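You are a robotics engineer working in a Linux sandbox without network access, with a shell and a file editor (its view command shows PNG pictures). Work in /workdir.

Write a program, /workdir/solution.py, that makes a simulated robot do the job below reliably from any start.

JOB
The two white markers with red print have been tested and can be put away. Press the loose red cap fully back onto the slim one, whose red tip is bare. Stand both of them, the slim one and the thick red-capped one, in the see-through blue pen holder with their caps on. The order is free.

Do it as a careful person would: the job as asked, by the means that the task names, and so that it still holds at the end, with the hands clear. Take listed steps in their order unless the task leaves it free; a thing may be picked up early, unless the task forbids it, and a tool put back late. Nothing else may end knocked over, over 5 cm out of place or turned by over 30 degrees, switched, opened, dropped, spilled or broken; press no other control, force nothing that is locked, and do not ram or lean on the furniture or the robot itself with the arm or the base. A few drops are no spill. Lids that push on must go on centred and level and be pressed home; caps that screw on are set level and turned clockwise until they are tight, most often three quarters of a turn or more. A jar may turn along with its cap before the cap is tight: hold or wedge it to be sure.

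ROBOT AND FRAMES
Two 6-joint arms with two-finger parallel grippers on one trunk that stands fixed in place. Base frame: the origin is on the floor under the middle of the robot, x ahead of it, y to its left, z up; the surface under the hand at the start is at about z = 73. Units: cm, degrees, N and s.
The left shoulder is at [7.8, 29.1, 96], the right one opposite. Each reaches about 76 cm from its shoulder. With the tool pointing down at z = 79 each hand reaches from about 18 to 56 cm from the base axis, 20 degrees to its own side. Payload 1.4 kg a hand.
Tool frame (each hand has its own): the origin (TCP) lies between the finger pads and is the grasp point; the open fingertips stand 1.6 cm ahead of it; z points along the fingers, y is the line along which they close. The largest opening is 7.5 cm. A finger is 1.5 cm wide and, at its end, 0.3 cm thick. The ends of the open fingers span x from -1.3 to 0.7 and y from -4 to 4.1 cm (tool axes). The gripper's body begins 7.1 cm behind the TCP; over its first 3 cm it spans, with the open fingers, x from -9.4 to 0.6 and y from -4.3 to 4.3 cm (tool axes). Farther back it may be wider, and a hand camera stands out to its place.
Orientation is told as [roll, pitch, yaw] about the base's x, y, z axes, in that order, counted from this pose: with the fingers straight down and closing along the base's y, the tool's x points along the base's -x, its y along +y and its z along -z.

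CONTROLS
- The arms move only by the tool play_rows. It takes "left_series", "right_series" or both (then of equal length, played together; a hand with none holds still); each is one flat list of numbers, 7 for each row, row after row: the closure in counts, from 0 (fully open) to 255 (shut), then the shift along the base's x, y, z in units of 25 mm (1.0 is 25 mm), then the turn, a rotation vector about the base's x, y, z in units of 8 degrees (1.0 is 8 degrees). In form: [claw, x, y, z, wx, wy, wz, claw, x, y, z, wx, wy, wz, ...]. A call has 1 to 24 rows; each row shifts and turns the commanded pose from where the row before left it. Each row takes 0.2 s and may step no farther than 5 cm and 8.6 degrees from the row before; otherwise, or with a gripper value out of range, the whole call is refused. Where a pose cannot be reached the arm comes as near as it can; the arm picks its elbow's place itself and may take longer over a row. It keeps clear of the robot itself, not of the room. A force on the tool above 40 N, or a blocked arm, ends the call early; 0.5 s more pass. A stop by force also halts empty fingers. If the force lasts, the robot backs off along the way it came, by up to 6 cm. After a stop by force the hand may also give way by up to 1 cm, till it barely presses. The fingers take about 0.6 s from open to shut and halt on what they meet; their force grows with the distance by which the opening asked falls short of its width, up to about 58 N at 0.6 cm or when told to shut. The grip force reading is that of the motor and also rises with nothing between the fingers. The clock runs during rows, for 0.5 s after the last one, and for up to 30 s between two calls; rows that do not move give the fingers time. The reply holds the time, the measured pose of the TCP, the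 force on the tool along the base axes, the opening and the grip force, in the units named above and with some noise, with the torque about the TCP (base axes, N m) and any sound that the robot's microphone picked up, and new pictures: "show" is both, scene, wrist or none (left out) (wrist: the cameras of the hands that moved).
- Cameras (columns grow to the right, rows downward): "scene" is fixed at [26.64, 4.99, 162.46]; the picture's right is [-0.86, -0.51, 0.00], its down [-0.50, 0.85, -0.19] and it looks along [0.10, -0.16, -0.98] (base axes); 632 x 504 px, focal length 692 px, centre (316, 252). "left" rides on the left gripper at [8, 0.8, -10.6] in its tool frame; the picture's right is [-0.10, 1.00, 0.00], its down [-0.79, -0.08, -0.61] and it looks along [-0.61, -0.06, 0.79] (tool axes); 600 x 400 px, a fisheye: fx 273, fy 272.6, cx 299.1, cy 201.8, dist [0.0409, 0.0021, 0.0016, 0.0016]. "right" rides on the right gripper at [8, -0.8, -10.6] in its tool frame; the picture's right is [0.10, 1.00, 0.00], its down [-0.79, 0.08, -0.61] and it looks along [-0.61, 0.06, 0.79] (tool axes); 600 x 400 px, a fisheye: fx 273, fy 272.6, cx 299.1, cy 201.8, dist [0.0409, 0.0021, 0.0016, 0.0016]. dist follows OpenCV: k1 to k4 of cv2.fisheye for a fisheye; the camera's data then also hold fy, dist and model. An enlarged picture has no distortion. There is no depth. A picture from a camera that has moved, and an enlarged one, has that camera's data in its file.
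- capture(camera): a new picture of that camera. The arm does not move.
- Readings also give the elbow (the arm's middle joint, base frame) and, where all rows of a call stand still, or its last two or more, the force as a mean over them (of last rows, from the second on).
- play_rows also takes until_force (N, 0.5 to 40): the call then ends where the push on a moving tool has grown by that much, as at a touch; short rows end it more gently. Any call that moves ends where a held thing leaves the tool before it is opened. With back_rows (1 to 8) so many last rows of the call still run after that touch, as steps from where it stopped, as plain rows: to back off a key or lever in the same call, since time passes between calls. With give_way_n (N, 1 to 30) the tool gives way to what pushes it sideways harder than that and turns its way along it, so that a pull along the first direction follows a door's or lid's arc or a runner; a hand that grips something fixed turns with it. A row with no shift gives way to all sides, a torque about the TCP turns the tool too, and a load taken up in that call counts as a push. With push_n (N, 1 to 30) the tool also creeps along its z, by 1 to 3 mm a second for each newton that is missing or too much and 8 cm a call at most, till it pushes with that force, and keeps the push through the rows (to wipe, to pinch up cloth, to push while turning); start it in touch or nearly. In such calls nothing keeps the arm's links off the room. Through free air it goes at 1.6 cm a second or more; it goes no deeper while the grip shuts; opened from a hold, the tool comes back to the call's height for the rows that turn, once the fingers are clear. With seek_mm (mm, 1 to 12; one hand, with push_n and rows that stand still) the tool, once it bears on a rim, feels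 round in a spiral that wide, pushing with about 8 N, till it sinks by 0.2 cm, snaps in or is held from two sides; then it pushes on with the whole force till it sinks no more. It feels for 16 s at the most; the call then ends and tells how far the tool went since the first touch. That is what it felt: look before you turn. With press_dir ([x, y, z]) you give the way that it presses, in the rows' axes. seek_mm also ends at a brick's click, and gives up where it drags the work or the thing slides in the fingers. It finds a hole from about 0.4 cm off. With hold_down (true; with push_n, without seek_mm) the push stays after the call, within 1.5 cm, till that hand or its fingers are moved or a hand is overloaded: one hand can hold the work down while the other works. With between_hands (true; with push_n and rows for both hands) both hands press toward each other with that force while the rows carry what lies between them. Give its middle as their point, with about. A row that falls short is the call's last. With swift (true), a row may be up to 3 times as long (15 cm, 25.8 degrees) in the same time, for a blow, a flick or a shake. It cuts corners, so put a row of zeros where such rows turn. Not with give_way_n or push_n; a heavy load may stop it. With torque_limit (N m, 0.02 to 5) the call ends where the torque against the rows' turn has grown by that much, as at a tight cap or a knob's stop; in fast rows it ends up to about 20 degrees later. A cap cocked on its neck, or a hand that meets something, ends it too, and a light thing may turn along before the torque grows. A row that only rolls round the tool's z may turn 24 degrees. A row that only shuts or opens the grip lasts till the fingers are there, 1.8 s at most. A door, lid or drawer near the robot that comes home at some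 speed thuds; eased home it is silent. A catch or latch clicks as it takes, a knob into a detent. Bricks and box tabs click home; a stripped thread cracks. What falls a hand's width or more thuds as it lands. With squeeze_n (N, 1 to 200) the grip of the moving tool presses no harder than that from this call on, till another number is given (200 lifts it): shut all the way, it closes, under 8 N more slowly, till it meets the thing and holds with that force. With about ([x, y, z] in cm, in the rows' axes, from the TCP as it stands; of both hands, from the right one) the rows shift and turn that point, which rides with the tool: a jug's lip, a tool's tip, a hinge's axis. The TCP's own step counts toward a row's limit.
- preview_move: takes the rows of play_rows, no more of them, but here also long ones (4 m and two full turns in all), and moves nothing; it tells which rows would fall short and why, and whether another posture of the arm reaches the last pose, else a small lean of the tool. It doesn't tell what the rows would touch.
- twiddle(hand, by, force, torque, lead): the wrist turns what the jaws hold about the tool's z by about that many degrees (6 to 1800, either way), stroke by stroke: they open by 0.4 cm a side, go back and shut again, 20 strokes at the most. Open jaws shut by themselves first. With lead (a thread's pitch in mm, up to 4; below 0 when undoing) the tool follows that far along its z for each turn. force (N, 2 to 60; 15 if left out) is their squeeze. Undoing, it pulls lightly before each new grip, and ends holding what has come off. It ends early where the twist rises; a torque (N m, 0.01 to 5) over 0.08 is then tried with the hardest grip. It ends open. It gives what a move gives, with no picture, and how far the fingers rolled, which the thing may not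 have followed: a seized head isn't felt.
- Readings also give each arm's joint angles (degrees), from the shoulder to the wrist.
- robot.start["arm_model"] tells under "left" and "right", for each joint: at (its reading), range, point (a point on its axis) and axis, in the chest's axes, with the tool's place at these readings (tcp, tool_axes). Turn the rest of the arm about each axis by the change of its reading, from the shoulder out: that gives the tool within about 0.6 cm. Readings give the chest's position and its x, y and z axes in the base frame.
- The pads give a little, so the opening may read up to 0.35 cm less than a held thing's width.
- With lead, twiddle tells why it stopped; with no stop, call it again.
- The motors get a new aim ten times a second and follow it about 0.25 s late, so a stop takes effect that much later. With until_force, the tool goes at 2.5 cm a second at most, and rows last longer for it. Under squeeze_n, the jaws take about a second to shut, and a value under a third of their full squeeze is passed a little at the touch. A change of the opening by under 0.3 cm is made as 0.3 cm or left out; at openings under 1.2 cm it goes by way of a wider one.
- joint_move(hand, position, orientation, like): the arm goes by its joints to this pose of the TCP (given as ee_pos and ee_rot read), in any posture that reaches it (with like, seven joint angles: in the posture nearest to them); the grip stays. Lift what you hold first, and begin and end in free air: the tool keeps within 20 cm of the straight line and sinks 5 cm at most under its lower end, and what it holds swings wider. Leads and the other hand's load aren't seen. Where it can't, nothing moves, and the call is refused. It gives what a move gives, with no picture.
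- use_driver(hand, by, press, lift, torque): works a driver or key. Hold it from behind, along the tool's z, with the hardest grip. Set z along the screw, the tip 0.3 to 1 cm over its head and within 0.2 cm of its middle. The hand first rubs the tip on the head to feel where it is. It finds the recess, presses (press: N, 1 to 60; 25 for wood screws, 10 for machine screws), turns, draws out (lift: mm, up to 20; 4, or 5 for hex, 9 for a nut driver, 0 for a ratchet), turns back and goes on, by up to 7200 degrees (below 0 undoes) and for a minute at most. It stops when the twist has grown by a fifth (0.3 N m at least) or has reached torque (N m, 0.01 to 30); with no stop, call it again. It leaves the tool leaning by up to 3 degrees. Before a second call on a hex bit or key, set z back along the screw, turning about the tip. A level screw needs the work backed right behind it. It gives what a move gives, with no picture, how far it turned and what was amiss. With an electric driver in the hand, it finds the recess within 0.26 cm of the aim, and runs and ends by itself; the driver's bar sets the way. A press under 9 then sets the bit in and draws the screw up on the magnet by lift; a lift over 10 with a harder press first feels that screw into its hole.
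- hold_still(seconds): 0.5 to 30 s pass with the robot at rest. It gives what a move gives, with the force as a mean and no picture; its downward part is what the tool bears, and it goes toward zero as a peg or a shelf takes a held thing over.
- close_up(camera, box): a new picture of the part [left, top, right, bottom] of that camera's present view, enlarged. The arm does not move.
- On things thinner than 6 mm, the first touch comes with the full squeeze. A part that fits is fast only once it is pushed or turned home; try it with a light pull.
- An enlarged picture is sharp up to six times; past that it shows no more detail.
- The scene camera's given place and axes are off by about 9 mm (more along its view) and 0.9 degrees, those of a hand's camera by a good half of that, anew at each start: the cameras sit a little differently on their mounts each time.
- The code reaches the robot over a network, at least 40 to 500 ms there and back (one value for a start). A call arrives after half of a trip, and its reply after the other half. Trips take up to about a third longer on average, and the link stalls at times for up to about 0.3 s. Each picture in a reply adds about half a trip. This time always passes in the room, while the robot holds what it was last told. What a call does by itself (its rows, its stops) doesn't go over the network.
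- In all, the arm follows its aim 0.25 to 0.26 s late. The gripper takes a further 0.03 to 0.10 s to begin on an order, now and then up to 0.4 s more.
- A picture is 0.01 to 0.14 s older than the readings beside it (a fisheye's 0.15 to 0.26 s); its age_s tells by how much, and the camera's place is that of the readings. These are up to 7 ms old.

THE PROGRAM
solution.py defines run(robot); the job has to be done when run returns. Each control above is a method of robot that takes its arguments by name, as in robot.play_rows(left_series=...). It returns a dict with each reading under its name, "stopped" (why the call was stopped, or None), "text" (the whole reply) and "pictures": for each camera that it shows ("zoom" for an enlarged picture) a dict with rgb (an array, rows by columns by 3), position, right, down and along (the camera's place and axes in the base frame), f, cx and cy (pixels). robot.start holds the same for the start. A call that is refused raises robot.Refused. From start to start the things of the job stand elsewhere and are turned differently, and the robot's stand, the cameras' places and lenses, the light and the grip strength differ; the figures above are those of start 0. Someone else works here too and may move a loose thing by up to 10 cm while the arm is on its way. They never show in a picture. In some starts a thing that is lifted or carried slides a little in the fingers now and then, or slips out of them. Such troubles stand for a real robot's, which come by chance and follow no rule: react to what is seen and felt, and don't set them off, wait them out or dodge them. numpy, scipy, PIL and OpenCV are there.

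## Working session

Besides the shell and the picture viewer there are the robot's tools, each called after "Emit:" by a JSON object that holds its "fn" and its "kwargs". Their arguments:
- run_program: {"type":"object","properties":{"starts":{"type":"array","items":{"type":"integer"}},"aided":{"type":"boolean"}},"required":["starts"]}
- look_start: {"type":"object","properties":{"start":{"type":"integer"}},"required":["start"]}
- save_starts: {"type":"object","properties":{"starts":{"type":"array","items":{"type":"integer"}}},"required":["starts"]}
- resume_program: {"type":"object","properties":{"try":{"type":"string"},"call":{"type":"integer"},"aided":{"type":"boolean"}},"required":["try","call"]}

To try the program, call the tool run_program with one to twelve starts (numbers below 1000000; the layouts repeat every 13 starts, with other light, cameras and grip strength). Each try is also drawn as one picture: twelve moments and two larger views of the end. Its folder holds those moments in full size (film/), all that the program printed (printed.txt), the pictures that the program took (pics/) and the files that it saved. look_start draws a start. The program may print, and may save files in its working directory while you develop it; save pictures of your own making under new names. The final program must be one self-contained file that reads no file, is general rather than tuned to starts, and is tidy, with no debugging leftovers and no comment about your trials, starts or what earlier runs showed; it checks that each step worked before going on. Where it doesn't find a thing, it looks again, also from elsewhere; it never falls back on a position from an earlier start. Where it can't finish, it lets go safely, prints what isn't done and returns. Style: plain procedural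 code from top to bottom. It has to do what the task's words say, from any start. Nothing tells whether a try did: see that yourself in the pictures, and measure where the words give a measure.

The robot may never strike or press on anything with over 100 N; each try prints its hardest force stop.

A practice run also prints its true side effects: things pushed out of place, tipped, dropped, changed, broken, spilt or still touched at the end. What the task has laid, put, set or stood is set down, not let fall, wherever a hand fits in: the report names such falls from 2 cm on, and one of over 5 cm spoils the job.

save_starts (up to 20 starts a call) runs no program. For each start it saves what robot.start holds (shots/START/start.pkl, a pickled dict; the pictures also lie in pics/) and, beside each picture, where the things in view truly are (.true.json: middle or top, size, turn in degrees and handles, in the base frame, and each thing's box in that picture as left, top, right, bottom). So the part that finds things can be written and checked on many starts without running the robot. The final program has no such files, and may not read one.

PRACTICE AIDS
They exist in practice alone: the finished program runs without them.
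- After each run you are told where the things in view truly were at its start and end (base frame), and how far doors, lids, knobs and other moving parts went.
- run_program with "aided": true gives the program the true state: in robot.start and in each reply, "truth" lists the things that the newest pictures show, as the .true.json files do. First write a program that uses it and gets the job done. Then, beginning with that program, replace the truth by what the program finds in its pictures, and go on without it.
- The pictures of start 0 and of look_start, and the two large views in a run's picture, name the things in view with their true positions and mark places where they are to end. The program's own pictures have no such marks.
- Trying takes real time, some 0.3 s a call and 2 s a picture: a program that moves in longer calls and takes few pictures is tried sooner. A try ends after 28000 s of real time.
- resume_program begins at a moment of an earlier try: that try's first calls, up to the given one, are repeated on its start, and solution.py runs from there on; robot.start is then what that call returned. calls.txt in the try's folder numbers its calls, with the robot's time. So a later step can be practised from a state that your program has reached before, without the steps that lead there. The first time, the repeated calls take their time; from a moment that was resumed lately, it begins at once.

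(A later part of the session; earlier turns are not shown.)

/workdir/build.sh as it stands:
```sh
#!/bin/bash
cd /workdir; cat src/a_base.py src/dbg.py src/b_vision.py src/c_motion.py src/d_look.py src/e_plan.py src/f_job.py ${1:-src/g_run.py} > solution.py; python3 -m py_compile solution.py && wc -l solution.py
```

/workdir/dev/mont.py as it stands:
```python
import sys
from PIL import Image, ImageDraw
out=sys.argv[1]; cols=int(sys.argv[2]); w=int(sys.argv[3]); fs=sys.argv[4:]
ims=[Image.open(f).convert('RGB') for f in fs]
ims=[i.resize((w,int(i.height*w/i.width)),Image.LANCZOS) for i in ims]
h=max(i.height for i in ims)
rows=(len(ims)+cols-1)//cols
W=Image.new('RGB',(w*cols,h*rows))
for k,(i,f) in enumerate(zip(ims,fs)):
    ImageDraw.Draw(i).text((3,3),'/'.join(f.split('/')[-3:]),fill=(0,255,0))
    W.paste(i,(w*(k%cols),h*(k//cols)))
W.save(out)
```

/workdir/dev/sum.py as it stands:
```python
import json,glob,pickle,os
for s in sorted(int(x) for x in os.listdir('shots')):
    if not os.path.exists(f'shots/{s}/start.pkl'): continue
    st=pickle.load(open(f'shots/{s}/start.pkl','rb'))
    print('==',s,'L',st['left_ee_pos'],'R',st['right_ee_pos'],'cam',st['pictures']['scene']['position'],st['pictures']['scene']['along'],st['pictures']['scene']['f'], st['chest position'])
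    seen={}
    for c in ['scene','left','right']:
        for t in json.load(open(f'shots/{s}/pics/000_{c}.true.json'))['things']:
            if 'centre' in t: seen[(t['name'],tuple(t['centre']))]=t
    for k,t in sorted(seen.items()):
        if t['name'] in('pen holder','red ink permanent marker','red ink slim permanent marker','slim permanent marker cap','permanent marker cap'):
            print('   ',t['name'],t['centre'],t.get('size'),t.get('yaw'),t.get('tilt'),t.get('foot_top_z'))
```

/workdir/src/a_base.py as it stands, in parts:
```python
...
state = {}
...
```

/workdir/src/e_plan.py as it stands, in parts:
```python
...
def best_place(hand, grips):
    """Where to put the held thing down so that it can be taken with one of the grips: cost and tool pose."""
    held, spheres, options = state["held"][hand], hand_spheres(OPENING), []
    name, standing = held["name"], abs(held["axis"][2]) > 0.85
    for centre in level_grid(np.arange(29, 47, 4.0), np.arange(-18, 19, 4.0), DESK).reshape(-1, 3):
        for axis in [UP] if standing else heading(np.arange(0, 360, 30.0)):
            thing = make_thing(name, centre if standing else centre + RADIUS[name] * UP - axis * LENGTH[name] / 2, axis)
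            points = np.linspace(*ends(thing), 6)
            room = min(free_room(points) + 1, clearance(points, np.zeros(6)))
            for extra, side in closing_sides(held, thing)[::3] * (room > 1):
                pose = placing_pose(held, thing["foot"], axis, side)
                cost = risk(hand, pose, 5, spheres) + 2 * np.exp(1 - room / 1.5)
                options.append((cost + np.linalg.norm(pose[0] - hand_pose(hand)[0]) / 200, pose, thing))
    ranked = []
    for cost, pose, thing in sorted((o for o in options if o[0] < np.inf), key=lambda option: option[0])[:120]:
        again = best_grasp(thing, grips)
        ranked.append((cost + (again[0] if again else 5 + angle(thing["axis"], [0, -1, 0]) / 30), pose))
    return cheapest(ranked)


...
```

```bash
cd /workdir && python3 dev/sum.py | grep -A6 "== 10"; cat dev/guard.py; grep -n "^(" runs/008_start2/printed.txt | cut -c1-200 | head -30
```

```text
== 10 L [26.41, 7.44, 100.86] R [30.86, -24.47, 101.84] cam [ 23.93 -11.43 162.32] [ 0.1331  0.0923 -0.9868] 692.4 [-0.01, -0.0, 96.0]
    pen holder [54.2, -9.3, 78.4] [8.9, 8.9, 10.9] -69.0 0 [73.0, 83.9]
    permanent marker cap [44.7, -4.7, 73.8] [1.9, 1.7, 4.4] 179.0 90 [72.6, 75.0]
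    red ink permanent marker [44.8, 0.4, 73.8] [1.7, 1.7, 12.9] 179.0 90 [72.7, 75.0]
    red ink slim permanent marker [49.0, -17.3, 73.6] [1.3, 1.3, 12.7] 172.0 90 [72.7, 74.5]
    slim permanent marker cap [34.9, -8.0, 75.1] [1.5, 1.3, 4.3] 180.0 0 [73.0, 77.3]
== 11 L [29.22, 41.85, 96.41] R [31.1, -24.21, 101.1] cam [ 21.31   4.55 170.31] [ 0.0286  0.0066 -0.9996] 409.5 [0.01, -0.01, 96.0]
import sys,pickle; sys.path.insert(0,'.')
from solution import *
st=pickle.load(open('shots/2/start.pkl','rb'))
class R: start=st
begin(R)
def segs(hand,pose):
    q=joints_for(hand,pose); P,pts,ax=chain(hand,q)
    p,Rm=pose
    cam=p+Rm@CAMERA; wr=p+Rm@state['arm'][hand]['wrist']; gb=p+Rm@[-4.4,0,-8]
    return dict(upper=(pts[1],pts[2]),fore=(pts[2],pts[3]),l45=(pts[3],wr),grip=(wr,gb),cam=(cam,cam+1e-3)),q
def sd(a,b):
    t=np.linspace(0,1,60)[:,None]
    return segment_distance(a[0]+t*(a[1]-a[0]),*b).min()
spot=np.array([33,-3,75.]); cap=make_thing('cap',spot+UP*SHOULDER,UP)
for lean,az,up in [(15,-20,1.2),(15,0,2.4),(15,20,3.5),(15,40,4.5),(15,60,5.5),(15,-40,-3),(15,-80,-3),(25,40,-3),(25,60,-3),(25,0,-3),(25,-80,-3)]:
    pr=stand_pose(spot,7.6,lean,125.)
    g=raised(holding_pose(cap,2.7,heading(az+180.),15),up)
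    (A,qa),(B,qb)=segs('left',g),segs('right',pr)
    d=sorted((round(sd(A[a],B[b]),1),a,b) for a in A for b in B)
    print(lean,az,up,qa,qb,[(float(x),a,b) for x,a,b in d[:6]])
print(segs('right',stand_pose(spot,7.6,15,125.)))
print(segs('right',stand_pose(spot,7.6,25,125.)))
print(state['arm']['left'])
3:(27, 0) 18 110.0 10 -150/15:4,7 -150/23:8,8 -120/15:4,-2 -120/23:8,8 -90/15:3,-2 -90/23:7,8 -60/15:3,-2 -60/23:5,7 -20/15:2,-2 -20/23:3,-2
4:(27, 0) 18 120.0 17 -150/15:2,-2 -150/23:8,7 -120/15:2,-2 -120/23:8,8 -90/15:2,-2 -90/23:5,8 -60/15:2,-2 -60/23:4,-2 -20/15:1,-2 -20/23:3,-2
5:(27, 0) 25 110.0 13 -150/15:7,7 -150/23:8,8 -120/15:7,7 -120/23:8,8 -90/15:6,7 -90/23:8,8 -60/15:5,6 -60/23:7,8 -20/15:5,6 -20/23:4,7
6:(27, 0) 25 120.0 23 -150/15:5,5 -150/23:8,8 -120/15:5,6 -120/23:8,8 -90/15:3,6 -90/23:8,7 -60/15:3,-2 -60/23:5,8 -20/15:2,-2 -20/23:3,-2
7:(33, -3) 18 100.0 6 -150/15:8,8 -150/23:7,8J -120/15:8,8 -120/23:8,8 -90/15:8,8 -90/23:8,8 -60/15:8,8 -60/23:8,8 -20/15:7,8 -20/23:4,-2
8:(33, -3) 18 110.0 16 -150/15:7,7J -150/23:6,8J -120/15:8,8 -120/23:8,8 -90/15:7,7 -90/23:8,8 -60/15:6,7 -60/23:7,8 -20/15:5,7 -20/23:3,-2
9:(33, -3) 18 120.0 20 -150/15:3,-2 -150/23:5,8J -120/15:4,-2 -120/23:8,8 -90/15:4,-2 -90/23:8,8 -60/15:3,-2 -60/23:7,5 -20/15:2,-2 -20/23:2,-2
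10:(33, -3) 25 100.0 10 -150/15:8,8 -150/23:7,8J -120/15:8,7 -120/23:8,8 -90/15:8,7 -90/23:8,8 -60/15:8,7 -60/23:8,8 -20/15:8,8 -20/23:7,8
11:(33, -3) 25 110.0 23 -150/15:7,7J -150/23:6,8J -120/15:8,8 -120/23:8,8 -90/15:7,6 -90/23:8,7 -60/15:8,7 -60/23:8,8 -20/15:8,7 -20/23:5,7
12:(33, -3) 25 120.0 26 -150/15:7,5J -150/23:5,8J -120/15:8,6 -120/23:8,8 -90/15:7,6 -90/23:8,8 -60/15:6,6 -60/23:8,8 -20/15:3,-2 -20/23:2,-2
13:(33, 6) 18 120.0 16 -150/15:8,8J -150/23:-2,8J -120/15:8,8 -120/23:8,8 -90/15:8,7 -90/23:8,8 -60/15:8,8 -60/23:8,8 -20/15:8,8 -20/23:8,8
14:(33, 6) 25 110.0 5 -150/15:-2,8J -150/23:-2,8J -120/15:8,8 -120/23:8,8 -90/15:8,7 -90/23:8,8 -60/15:8,7 -60/23:8,8 -20/15:8,8 -20/23:8,8
15:(33, 6) 25 120.0 23 -150/15:8,8J -150/23:-2,8J -120/15:8,8 -120/23:8,8 -90/15:8,6 -90/23:8,7 -60/15:8,7 -60/23:8,8 -20/15:8,7 -20/23:8,8
16:(29, -9) 18 100.0 16 -150/15:1,-2 -150/23:4,7 -120/15:1,-2 -120/23:4,-2 -90/15:1,-2 -90/23:4,-2 -60/15:1,-2 -60/23:4,-2 -20/15:1,-2 -20/23:3,-2
17:(29, -9) 18 110.0 20 -150/15:1,-2 -150/23:2,-2 -120/15:1,-2 -120/23:3,-2 -90/15:1,-2 -90/23:3,-2 -60/15:1,-2 -60/23:4,-2 -20/15:1,-2 -20/23:3,-2
18:(29, -9) 18 120.0 24 -150/15:0,-2 -150/23:0,-2 -120/15:1,-2 -120/23:2,-2 -90/15:1,-2 -90/23:3,-2 -60/15:1,-2 -60/23:3,-2 -20/15:1,-2 -20/23:3,-2
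19:(29, -9) 25 100.0 16 -150/15:3,-2 -150/23:5,8J -120/15:3,-2 -120/23:7,8 -90/15:2,-2 -90/23:5,8 -60/15:2,-2 -60/23:4,7 -20/15:2,-2 -20/23:3,-2
20:(29, -9) 25 110.0 25 -150/15:1,-2 -150/23:4,6J -120/15:1,-2 -120/23:4,8 -90/15:1,-2 -90/23:4,-2 -60/15:1,-2 -60/23:4,-2 -20/15:1,-2 -20/23:3,-2
21:(29, -9) 25 120.0 30 -150/15:-1,-2 -150/23:1,-2 -120/15:0,-2 -120/23:2,-2 -90/15:0,-2 -90/23:3,-2 -60/15:0,-2 -60/23:3,-2 -20/15:0,-2 -20/23:2,-2
```

View /workdir/shots/10/pics/000_scene.png

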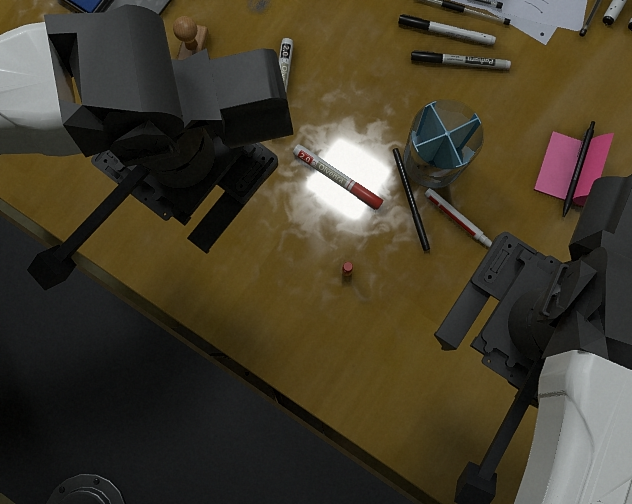

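```bash
cd /workdir && python3 - <<'EOF'
s=open('src/e_plan.py').read()
s=s.replace('''DESK).reshape(-1, 3):
        for marker_side''','''DESK).reshape(-1, 3):
        if np.linalg.norm((spot - state["arm"]["right"]["base"])[:2]) < 36:
            continue  # the right elbow would rise into the left hand's way
        for marker_side''')
open('src/e_plan.py','w').write(s)
EOF
./build.sh; python3 dev/plan.py | grep capping | head -3
```

```text
1422 solution.py
   cap 0.00 30 bare 0.05 capping 0.56 [29. -2. 73.] 30 -35 0.6s
   cap 0.00 70 bare 0.65 capping 0.56 [29. -2. 73.] 30 -35 0.6s
   cap 0.00 -30 bare 0.74 capping 0.56 [29. -2. 73.] 30 -35 0.6s
```

Emit:
{"fn": "run_program", "kwargs": {"starts": [3], "aided": true}}

```text
start 3: the program ran to its end; ended at 139 s after 99 calls; force stops 0; side effects: none; picture: runs/009_start3/film.png
truly, at the start (base frame, cm): red ink permanent marker middle [39.8, 5.4, 73.8], turned 179.0 degrees; pen holder top [50.2, -4.5, 73.4], turned 12.0 degrees; red ink slim permanent marker middle [40.0, -11.6, 73.6], turned 180.0 degrees; refillable permanent marker cap middle [41.8, 16.4, 73.8], turned 117.0 degrees; black ink refillable permanent marker middle [46.4, 18.7, 73.8], turned 117.0 degrees; rubber stamp middle [44.0, 32.0, 76.9], turned -160.0 degrees; permanent marker cap middle [39.7, 0.3, 73.8], turned 179.0 degrees; slim permanent marker cap middle [29.9, -3.0, 75.1], turned 180.0 degrees; pen holder middle [50.2, -4.5, 78.4], turned 12.0 degrees; fineliner middle [49.3, -10.6, 73.5], turned -139.0 degrees; slim permanent marker cap middle [60.9, 4.3, 73.7], turned 28.0 degrees; slim whiteboard marker cap middle [64.3, 8.5, 73.7], turned 20.0 degrees; fineliner cap middle [52.8, -14.5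, 73.6], turned -139.0 degrees; block of packing slips middle [59.0, 37.5, 73.5], turned -172.0 degrees; black ink slim permanent marker middle [63.3, -0.2, 73.7], turned 28.0 degrees; gel pen cap middle [68.2, 9.3, 73.6], turned -163.0 degrees
truly, at the end (base frame, cm): red ink permanent marker middle [53.0, -4.1, 80.0], turned -54.0 degrees; pen holder top [50.2, -4.5, 73.4], turned 12.0 degrees; red ink slim permanent marker middle [40.0, -11.6, 73.6], turned 180.0 degrees; rubber stamp middle [44.0, 32.0, 76.9], turned -160.0 degrees; refillable permanent marker cap middle [41.8, 16.4, 73.8], turned 117.0 degrees; black ink refillable permanent marker middle [46.4, 18.7, 73.8], turned 117.0 degrees; ink pad middle [45.0, 46.0, 73.8], turned 180.0 degrees; slim permanent marker cap middle [26.8, -2.6, 73.7], turned -41.0 degrees; fineliner middle [49.3, -10.6, 73.5], turned -139.0 degrees; fineliner cap middle [52.8, -14.5, 73.6], turned -139.0 degrees; permanent marker cap middle [53.1, -4.1, 85.2], turned -54.0 degrees; curled top note middle [58.7, -22.2, 75.9], its own corners [[63.0, -21.7, 79.0], [54.7, -23.8, 79.0], [54.8, -24.6, 73.6], [63.2, -22.5, 73.6]], 36% lying open; pen holder middle [50.2, -4.5, 78.4], turned 12.0 degrees; click pen middle [58.0, -21.2, 74.0], turned 104.0 degrees; block of packing slips middle [59.0, 37.5, 73.5], turned -172.0 degrees; sticky note pad middle [58.2, -20.2, 73.3], turned -166.0 degrees
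4] yaw 12.0 tilt 0
[109|82] take cap (np.float64(1.2300840763331922), 'left', {'name': 'cap', 'foot': array([-3.12,  0.  ,  2.03]), 'axis': array([ 0.94,  0.  , -0.34]), 'score': 1.0}, array([-0.74,  0.65,  0.17]))
[109|82] travel left [26.71 -4.01 81.48] rows 14 spare 0.3
[116|84]    pick cap mid [25.95 -3.4  74.47] axis [-0.66 -0.75  0.01] score 0.92 at [26.63 -4.34 82.04]
[118|86]    pick cap mid [25.61 -3.35 74.45] axis [-0.66 -0.75  0.05] score 0.89 at [25.46 -4.43 78.42]
[120|87] TEXT ["left hand out of reach, approached as far as the arm can: row 1 (row 1: the arm would meet the robot's body; short by 0.9 cm and 1.0 degrees)"] ['stopped', 'text', 'left hand out of reach, approached as far as the arm can', "left joints allow a turn about the tool's z of", 'truth', 'pictures']
[120|87] travel left [25. 30. 95.] rows 15 spare 0.3
[124|90]    holder {'top': array([50.73, -4.97, 85.44]), 'spin': np.float64(51.10423516005296), 'score': 0.974464476108551, 'tilt': array([-0.04, -0.15])}
[124|91]    find scene rough 0.82 bare mid [ 40.97 -12.11  73.65] axis [-0.03 -1.    0.  ] score 0.90
[124|92]    find scene rough 0.89 cap mid [27.58 -2.81 73.66] axis [-0.66 -0.75  0.  ] score 0.94
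[124|92] SURVEY [51.46 -5.12 83.9 ] ['bare mid [ 40.97 -12.11  73.65] axis [-0.03 -1.    0.  ] score 0.90', 'cap mid [27.58 -2.81 73.66] axis [-0.66 -0.75  0.  ] score 0.94']
[124|92] TRUTH red ink permanent marker [53.0, -4.1, 80.0] yaw -54.0 tilt 0
[124|92] TRUTH red ink slim permanent marker [40.0, -11.6, 73.6] yaw 180.0 tilt 90
[124|92] TRUTH slim permanent marker cap [26.8, -2.6, 73.7] yaw -41.0 tilt 90
[124|92] TRUTH pen holder [50.2, -4.5, 78.4] yaw 12.0 tilt 0
[124|92] take cap (np.float64(1.236110059122879), 'left', {'name': 'cap', 'foot': array([-3.12,  0.  ,  2.03]), 'axis': array([ 0.94,  0.  , -0.34]), 'score': 1.0}, array([-0.74,  0.65,  0.17]))
[124|92] travel left [26.71 -4.   81.48] rows 14 spare 0.3
[130|94]    pick cap mid [26.01 -3.37 74.45] axis [-0.66 -0.75  0.01] score 0.93 at [26.44 -4.33 81.71]
[133|96]    pick cap mid [25.72 -3.55 74.6 ] axis [-0.66 -0.75  0.05] score 0.90 at [25.41 -4.37 78.5 ]
[134|97] TEXT ["left hand out of reach, approached as far as the arm can: row 1 (row 1: the arm would meet the robot's body; short by 0.7 cm and 1.0 degrees)"] ['stopped', 'text', 'left hand out of reach, approached as far as the arm can', "left joints allow a turn about the tool's z of", 'truth', 'pictures']
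[134|97] travel left [25. 30. 95.] rows 15 spare 0.3
```

```bash
cd /workdir; cut -c1-330 runs/009_start3/printed.txt | sed 's/np.float64//g' | head -90
```

```text
[0|0] travel left [25. 30. 95.] rows 6 spare 9.69
[2|1] travel right [ 25. -30.  95.] rows 6 spare 2.15
[4|4]    holder {'top': array([50.71, -4.97, 85.46]), 'spin': (51.201648271488715), 'score': 0.9714252948760986, 'tilt': array([-0.07, -0.13])}
[4|5]    find scene rough 0.69 thick mid [40.77 -4.76 73.85] axis [0.01 1.   0.  ] score 0.57
[4|6]    find scene rough 0.66 thick mid [40.99  4.69 73.85] axis [-0.02 -1.    0.  ] score 0.71
[4|7]    find scene rough 0.81 bare mid [ 40.97 -12.11  73.65] axis [-0.03 -1.    0.  ] score 0.90
[4|8]    find scene rough 0.9 cap mid [31.07 -3.39 75.15] axis [0. 0. 1.] score 0.93
[4|8] SURVEY [51.46 -5.12 83.9 ] ['thick mid [40.99  4.69 73.85] axis [-0.02 -1.    0.  ] score 0.71', 'bare mid [ 40.97 -12.11  73.65] axis [-0.03 -1.    0.  ] score 0.90', 'cap mid [31.07 -3.39 75.15] axis [0. 0. 1.] score 0.93']
[4|8] TRUTH red ink permanent marker [39.8, 5.4, 73.8] yaw 179.0 tilt 90
[4|8] TRUTH red ink slim permanent marker [40.0, -11.6, 73.6] yaw 180.0 tilt 90
[4|8] TRUTH slim permanent marker cap [29.9, -3.0, 75.1] yaw 180.0 tilt 0
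[4|8] TRUTH pen holder [50.2, -4.5, 78.4] yaw 12.0 tilt 0
[4|8] take thick ((1.299253160394943), 'left', {'name': 'thick', 'foot': array([12.03,  0.  ,  2.73]), 'axis': array([-0.99,  0.  , -0.14]), 'score': 1.0}, array([ 0.98, -0.02,  0.17]))
[4|8] travel left [40.68 -0.67 81.87] rows 14 spare 0.3
[13|10]    pick thick mid [40.39  3.26 74.47] axis [-0.04 -1.    0.02] score 0.92 at [40.78 -0.85 82.54]
[15|12]    pick thick mid [40.17  3.19 74.33] axis [-0.04 -1.    0.03] score 0.87 at [39.84 -1.77 78.25]
[29|24]    touch -0.31
[31|26]    gap 1.67
[33|28]    grip left {'name': 'thick', 'foot': array([12.03,  0.  ,  2.73]), 'axis': array([-0.99,  0.  , -0.14]), 'score': 1.0} -> {'name': 'thick', 'foot': array([12.45,  0.33,  2.09]), 'axis': array([-0.99,  0.02, -0.12]), 'score': 0.7551822481217529} gap 1.65
[33|28] insertion left ((0.23427573503306298), array([2.46, 0.15, 0.  ]), array([0., 1., 0.]))
[33|28] lookout ((1.510492844089806), (array([ 48.67, -21.27,  98.46]), array([[-0.22, -0.97,  0.12],
       [-0.71,  0.24,  0.66],
       [-0.67,  0.07, -0.74]])))
[33|28] travel right [ 48.67 -21.27  98.46] rows 10 spare 0.3
[37|29] travel left [53.28 -5.51 99.5 ] rows 25 spare 0.3
[44|32]    grip left {'name': 'thick', 'foot': array([12.45,  0.33,  2.09]), 'axis': array([-0.99,  0.02, -0.12]), 'score': 0.7551822481217529} -> {'name': 'thick', 'foot': array([12.62,  0.28,  1.47]), 'axis': array([-1.  ,  0.02, -0.09]), 'score': 0.7846936285794933} gap 1.65
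[44|33]    watch {'top': array([50.13, -4.12, 84.4 ]), 'spin': (52.51690410161647), 'score': 0.7061963677406311, 'tilt': array([0.9 , 0.52])} thick mid [54.51 -4.48 92.87] axis [ 0.03 -0.01  1.  ] score 0.50 own thick mid [53.18 -5.12 94.  ] axis [0.03 0.   1.  ] score 0.78
[44|33]    holder for hand [48.81 -4.85 85.53] [48.9  -4.17 85.15] butt [52.97 -5.14 87.07]
[44|33] TRUTH red ink permanent marker [54.4, -5.3, 92.0] yaw -55.0 tilt 2
[44|33] TRUTH red ink slim permanent marker [40.0, -11.6, 73.6] yaw 180.0 tilt 90
[44|33] TRUTH pen holder [50.2, -4.5, 78.4] yaw 12.0 tilt 0
[44|33] enter miss [ 1.99 -1.14  1.93] offset [2.45 0.21 0.  ]
[48|36]    watch {'top': array([50.14, -4.15, 84.42]), 'spin': (52.21488319540393), 'score': 0.7453699111938477, 'tilt': array([1.02, 0.44])} thick mid [52.7  -3.75 92.36] axis [-0.   -0.03  1.  ] score 0.53 own thick mid [51.34 -4.04 93.29] axis [0. 0. 1.] score 0.78
[48|36]    holder for hand [48.74 -4.68 85.35] [48.82 -4.08 85.01] butt [51.33 -4.06 86.37]
[48|36] TRUTH red ink permanent marker [52.8, -4.0, 91.3] yaw -54.0 tilt 1
[48|36] TRUTH red ink slim permanent marker [40.0, -11.6, 73.6] yaw 180.0 tilt 90
[48|36] TRUTH pen holder [50.2, -4.5, 78.4] yaw 12.0 tilt 0
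[48|36] enter miss [ 0.08 -0.14  1.36] offset [2.45 0.2  0.  ]
[58|45]    rim -1.7
[68|53]    floor 0.37
[73|57]    in holder right thick mid [53.05 -3.26 80.8 ] axis [ 0.01 -0.02  1.  ] score 0.95
[73|57] travel left [25. 30. 95.] rows 16 spare 0.3
[77|58] travel right [ 25. -30.  95.] rows 10 spare 0.3
[80|61]    holder {'top': array([50.73, -4.98, 85.44]), 'spin': (51.113528731919295), 'score': 0.9734771847724915, 'tilt': array([-0.06, -0.12])}
[80|62]    find scene rough 0.81 bare mid [ 40.97 -12.11  73.65] axis [-0.03 -1.    0.  ] score 0.90
[80|63]    find scene rough 0.9 cap mid [31.06 -3.39 75.15] axis [0. 0. 1.] score 0.93
[80|63] SURVEY [51.46 -5.12 83.9 ] ['bare mid [ 40.97 -12.11  73.65] axis [-0.03 -1.    0.  ] score 0.90', 'cap mid [31.06 -3.39 75.15] axis [0. 0. 1.] score 0.93']
[80|63] TRUTH red ink permanent marker [53.0, -4.1, 80.0] yaw -54.0 tilt 0
[80|63] TRUTH red ink slim permanent marker [40.0, -11.6, 73.6] yaw 180.0 tilt 90
[80|63] TRUTH slim permanent marker cap [29.9, -3.0, 75.1] yaw 180.0 tilt 0
[80|63] TRUTH pen holder [50.2, -4.5, 78.4] yaw 12.0 tilt 0
[80|63] take cap ((0.009823824354741197), 'left', {'name': 'cap', 'foot': array([0.79, 0.  , 3.69]), 'axis': array([-0.37,  0.  , -0.93]), 'score': 1.0}, array([ 0.94, -0.34,  0.  ]))
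[80|63] travel left [31.29 -2.78 83.71] rows 15 spare 0.6
[87|65]    pick cap mid [30.52 -4.67 76.47] axis [-0.03  0.09  1.  ] score 0.90 at [31.21 -2.39 83.94]
[90|67]    pick cap mid [30.64 -3.95 77.05] axis [0.02 0.19 0.98] score 0.89 at [31.15 -4.29 81.35]
[101|74] STOP stopped in row 1 (left hand): the held thing left the tool; the commanded pose is now the measured one
[101|74] TEXT ['stopped in row 1 (left hand): the held thing left the tool; the commanded pose is now the measured one'] ['stopped', 'text', "left joints allow a turn about the tool's z of", 'stopped in row 1 (left hand)', 'truth', 'pictures']
[102|75]    gap 0.0
[106|77] travel left [25. 30. 95.] rows 15 spare 0.3
[109|80]    holder {'top': array([50.72, -4.97, 85.45]), 'spin': (51.1133851111208), 'score': 0.972894012928009, 'tilt': array([-0.06, -0.12])}
[109|81]    find scene rough 0.81 bare mid [ 40.96 -12.11  73.65] axis [-0.03 -1.    0.  ] score 0.90
[109|82]    find scene rough 0.89 cap mid [27.58 -2.8  73.66] axis [-0.66 -0.75  0.  ] score 0.94
[109|82] SURVEY [51.46 -5.12 83.9 ] ['bare mid [ 40.96 -12.11  73.65] axis [-0.03 -1.    0.  ] score 0.90', 'cap mid [27.58 -2.8  73.66] axis [-0.66 -0.75  0.  ] score 0.94']
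[109|82] TRUTH red ink permanent marker [53.0, -4.1, 80.0] yaw -54.0 tilt 0
[109|82] TRUTH red ink slim permanent marker [40.0, -11.6, 73.6] yaw 180.0 tilt 90
[109|82] TRUTH slim permanent marker cap [26.8, -2.6, 73.7] yaw -41.0 tilt 90
[109|82] TRUTH pen holder [50.2, -4.5, 78.4] yaw 12.0 tilt 0
[109|82] take cap ((1.2300840763331922), 'left', {'name': 'cap', 'foot': array([-3.12,  0.  ,  2.03]), 'axis': array([ 0.94,  0.  , -0.34]), 'score': 1.0}, array([-0.74,  0.65,  0.17]))
[109|82] travel left [26.71 -4.01 81.48] rows 14 spare 0.3
[116|84]    pick cap mid [25.95 -3.4  74.47] axis [-0.66 -0.75  0.01] score 0.92 at [26.63 -4.34 82.04]
[118|86]    pick cap mid [25.61 -3.35 74.45] axis [-0.66 -0.75  0.05] score 0.89 at [25.46 -4.43 78.42]
[120|87] TEXT ["left hand out of reach, approached as far as the arm can: row 1 (row 1: the arm would meet the robot's body; short by 0.9 cm and 1.0 degrees)"] ['stopped', 'text', 'left hand out of reach, approached as far as the arm can', "left joints allow a turn about the tool's z of", 'truth', 'pictures']
[120|87] travel left [25. 30. 95.] rows 15 spare 0.3
[124|90]    holder {'top': array([50.73, -4.97, 85.44]), 'spin': (51.10423516005296), 'score': 0.974464476108551, 'tilt': array([-0.04, -0.15])}
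[124|91]    find scene rough 0.82 bare mid [ 40.97 -12.11  73.65] axis [-0.03 -1.    0.  ] score 0.90
[124|92]    find scene rough 0.89 cap mid [27.58 -2.81 73.66] axis [-0.66 -0.75  0.  ] score 0.94
[124|92] SURVEY [51.46 -5.12 83.9 ] ['bare mid [ 40.97 -12.11  73.65] axis [-0.03 -1.    0.  ] score 0.90', 'cap mid [27.58 -2.81 73.66] axis [-0.66 -0.75  0.  ] score 0.94']
[124|92] TRUTH red ink permanent marker [53.0, -4.1, 80.0] yaw -54.0 tilt 0
[124|92] TRUTH red ink slim permanent marker [40.0, -11.6, 73.6] yaw 180.0 tilt 90
[124|92] TRUTH slim permanent marker cap [26.8, -2.6, 73.7] yaw -41.0 tilt 90
[124|92] TRUTH pen holder [50.2, -4.5, 78.4] yaw 12.0 tilt 0
[124|92] take cap ((1.236110059122879), 'left', {'name': 'cap', 'foot': array([-3.12,  0.  ,  2.03]), 'axis': array([ 0.94,  0.  , -0.34]), 'score': 1.0}, array([-0.74,  0.65,  0.17]))
[124|92] travel left [26.71 -4.   81.48] rows 14 spare 0.3
[130|94]    pick cap mid [26.01 -3.37 74.45] axis [-0.66 -0.75  0.01] score 0.93 at [26.44 -4.33 81.71]
[133|96]    pick cap mid [25.72 -3.55 74.6 ] axis [-0.66 -0.75  0.05] score 0.90 at [25.41 -4.37 78.5 ]
[134|97] TEXT ["left hand out of reach, approached as far as the arm can: row 1 (row 1: the arm would meet the robot's body; short by 0.7 cm and 1.0 degrees)"] ['stopped', 'text', 'left hand out of reach, approached as far as the arm can', "left joints allow a turn about the tool's z of", 'truth', 'pictures']
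[134|97] travel left [25. 30. 95.] rows 15 spare 0.3
```

View /workdir/runs/009_start3/film.png

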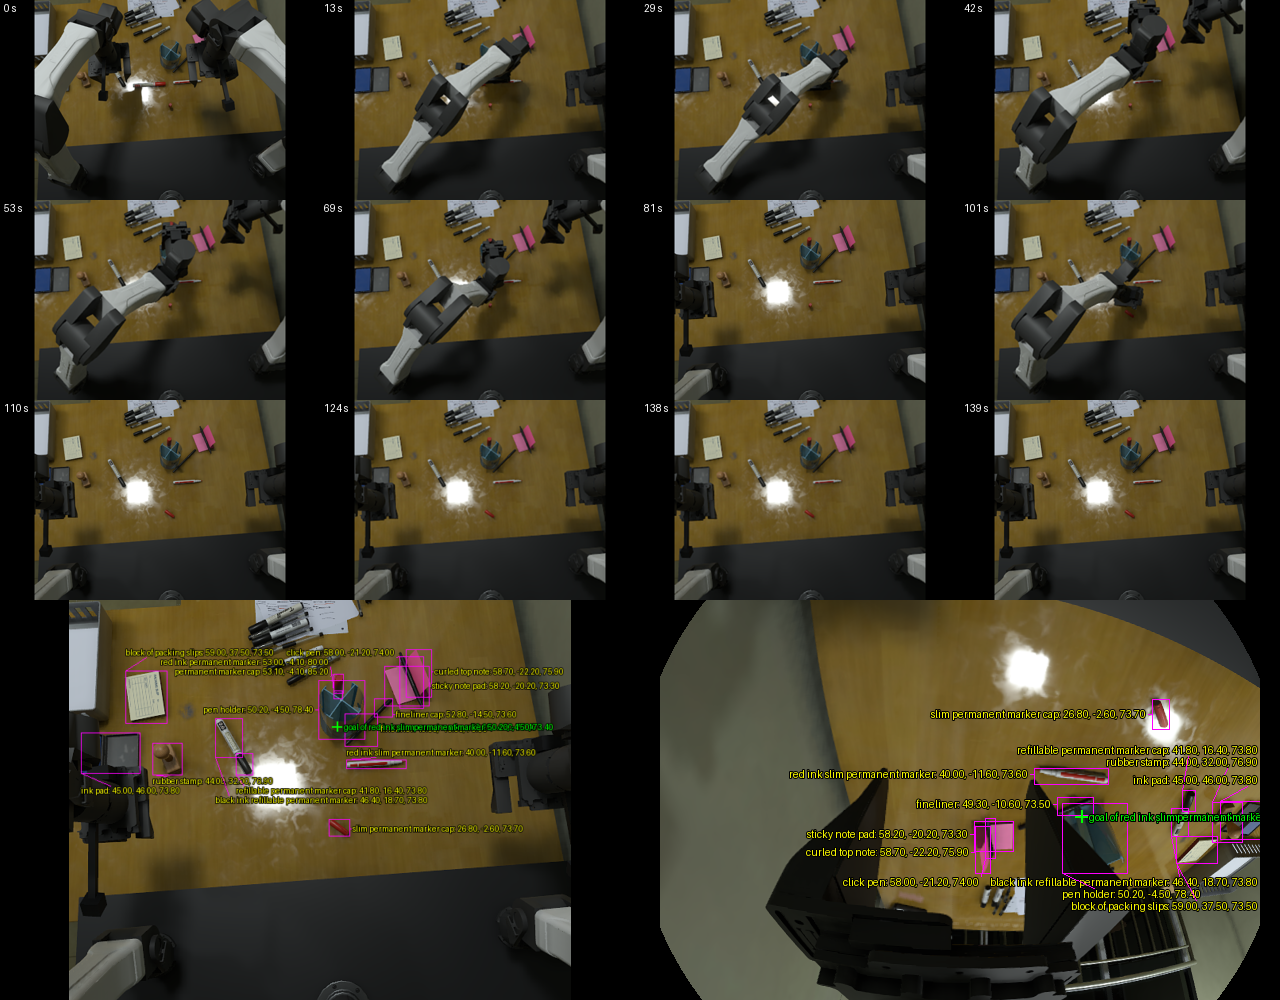

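```bash
cd /workdir && ls runs/009_start3/*.jpg | xargs -n1 basename | tr '\n' ' '; python3 dev/mont.py dev/a.png 4 440 runs/009_start3/fit_00[2-9]*.jpg runs/009_start3/fit_01[0-4]*.jpg runs/009_start3/fit_01[89]*.jpg runs/009_start3/fit_02[3]*.jpg; sed -n 60,78p runs/009_start3/calls.txt | cut -c1-220
```

```text
fit_001_holder.jpg fit_002_thick.jpg fit_003_thick.jpg fit_004_bare.jpg fit_005_cap.jpg fit_006_thick.jpg fit_007_thick.jpg fit_008_thick.jpg fit_009_thick.jpg fit_010_holder.jpg fit_011_thick.jpg fit_012_holder.jpg fit_013_thick.jpg fit_014_thick.jpg fit_015_holder.jpg fit_016_bare.jpg fit_017_cap.jpg fit_018_cap.jpg fit_019_cap.jpg fit_020_holder.jpg fit_021_bare.jpg fit_022_cap.jpg fit_023_cap.jpg fit_024_cap.jpg fit_025_holder.jpg fit_026_bare.jpg fit_027_cap.jpg fit_028_cap.jpg fit_029_cap.jpg 60 80.6 s capture
61 81.2 s close_up
62 82.2 s close_up
63 83.0 s close_up
64 87.2 s play_rows
65 87.6 s close_up
66 89.6 s play_rows
67 90.0 s close_up
68 91.5 s play_rows
69 92.7 s play_rows
70 93.9 s play_rows
71 95.1 s play_rows
72 96.4 s play_rows
73 97.4 s play_rows
74 101.0 s play_rows
75 102.3 s play_rows
76 104.0 s play_rows
77 105.5 s play_rows
78 109.3 s play_rows
```

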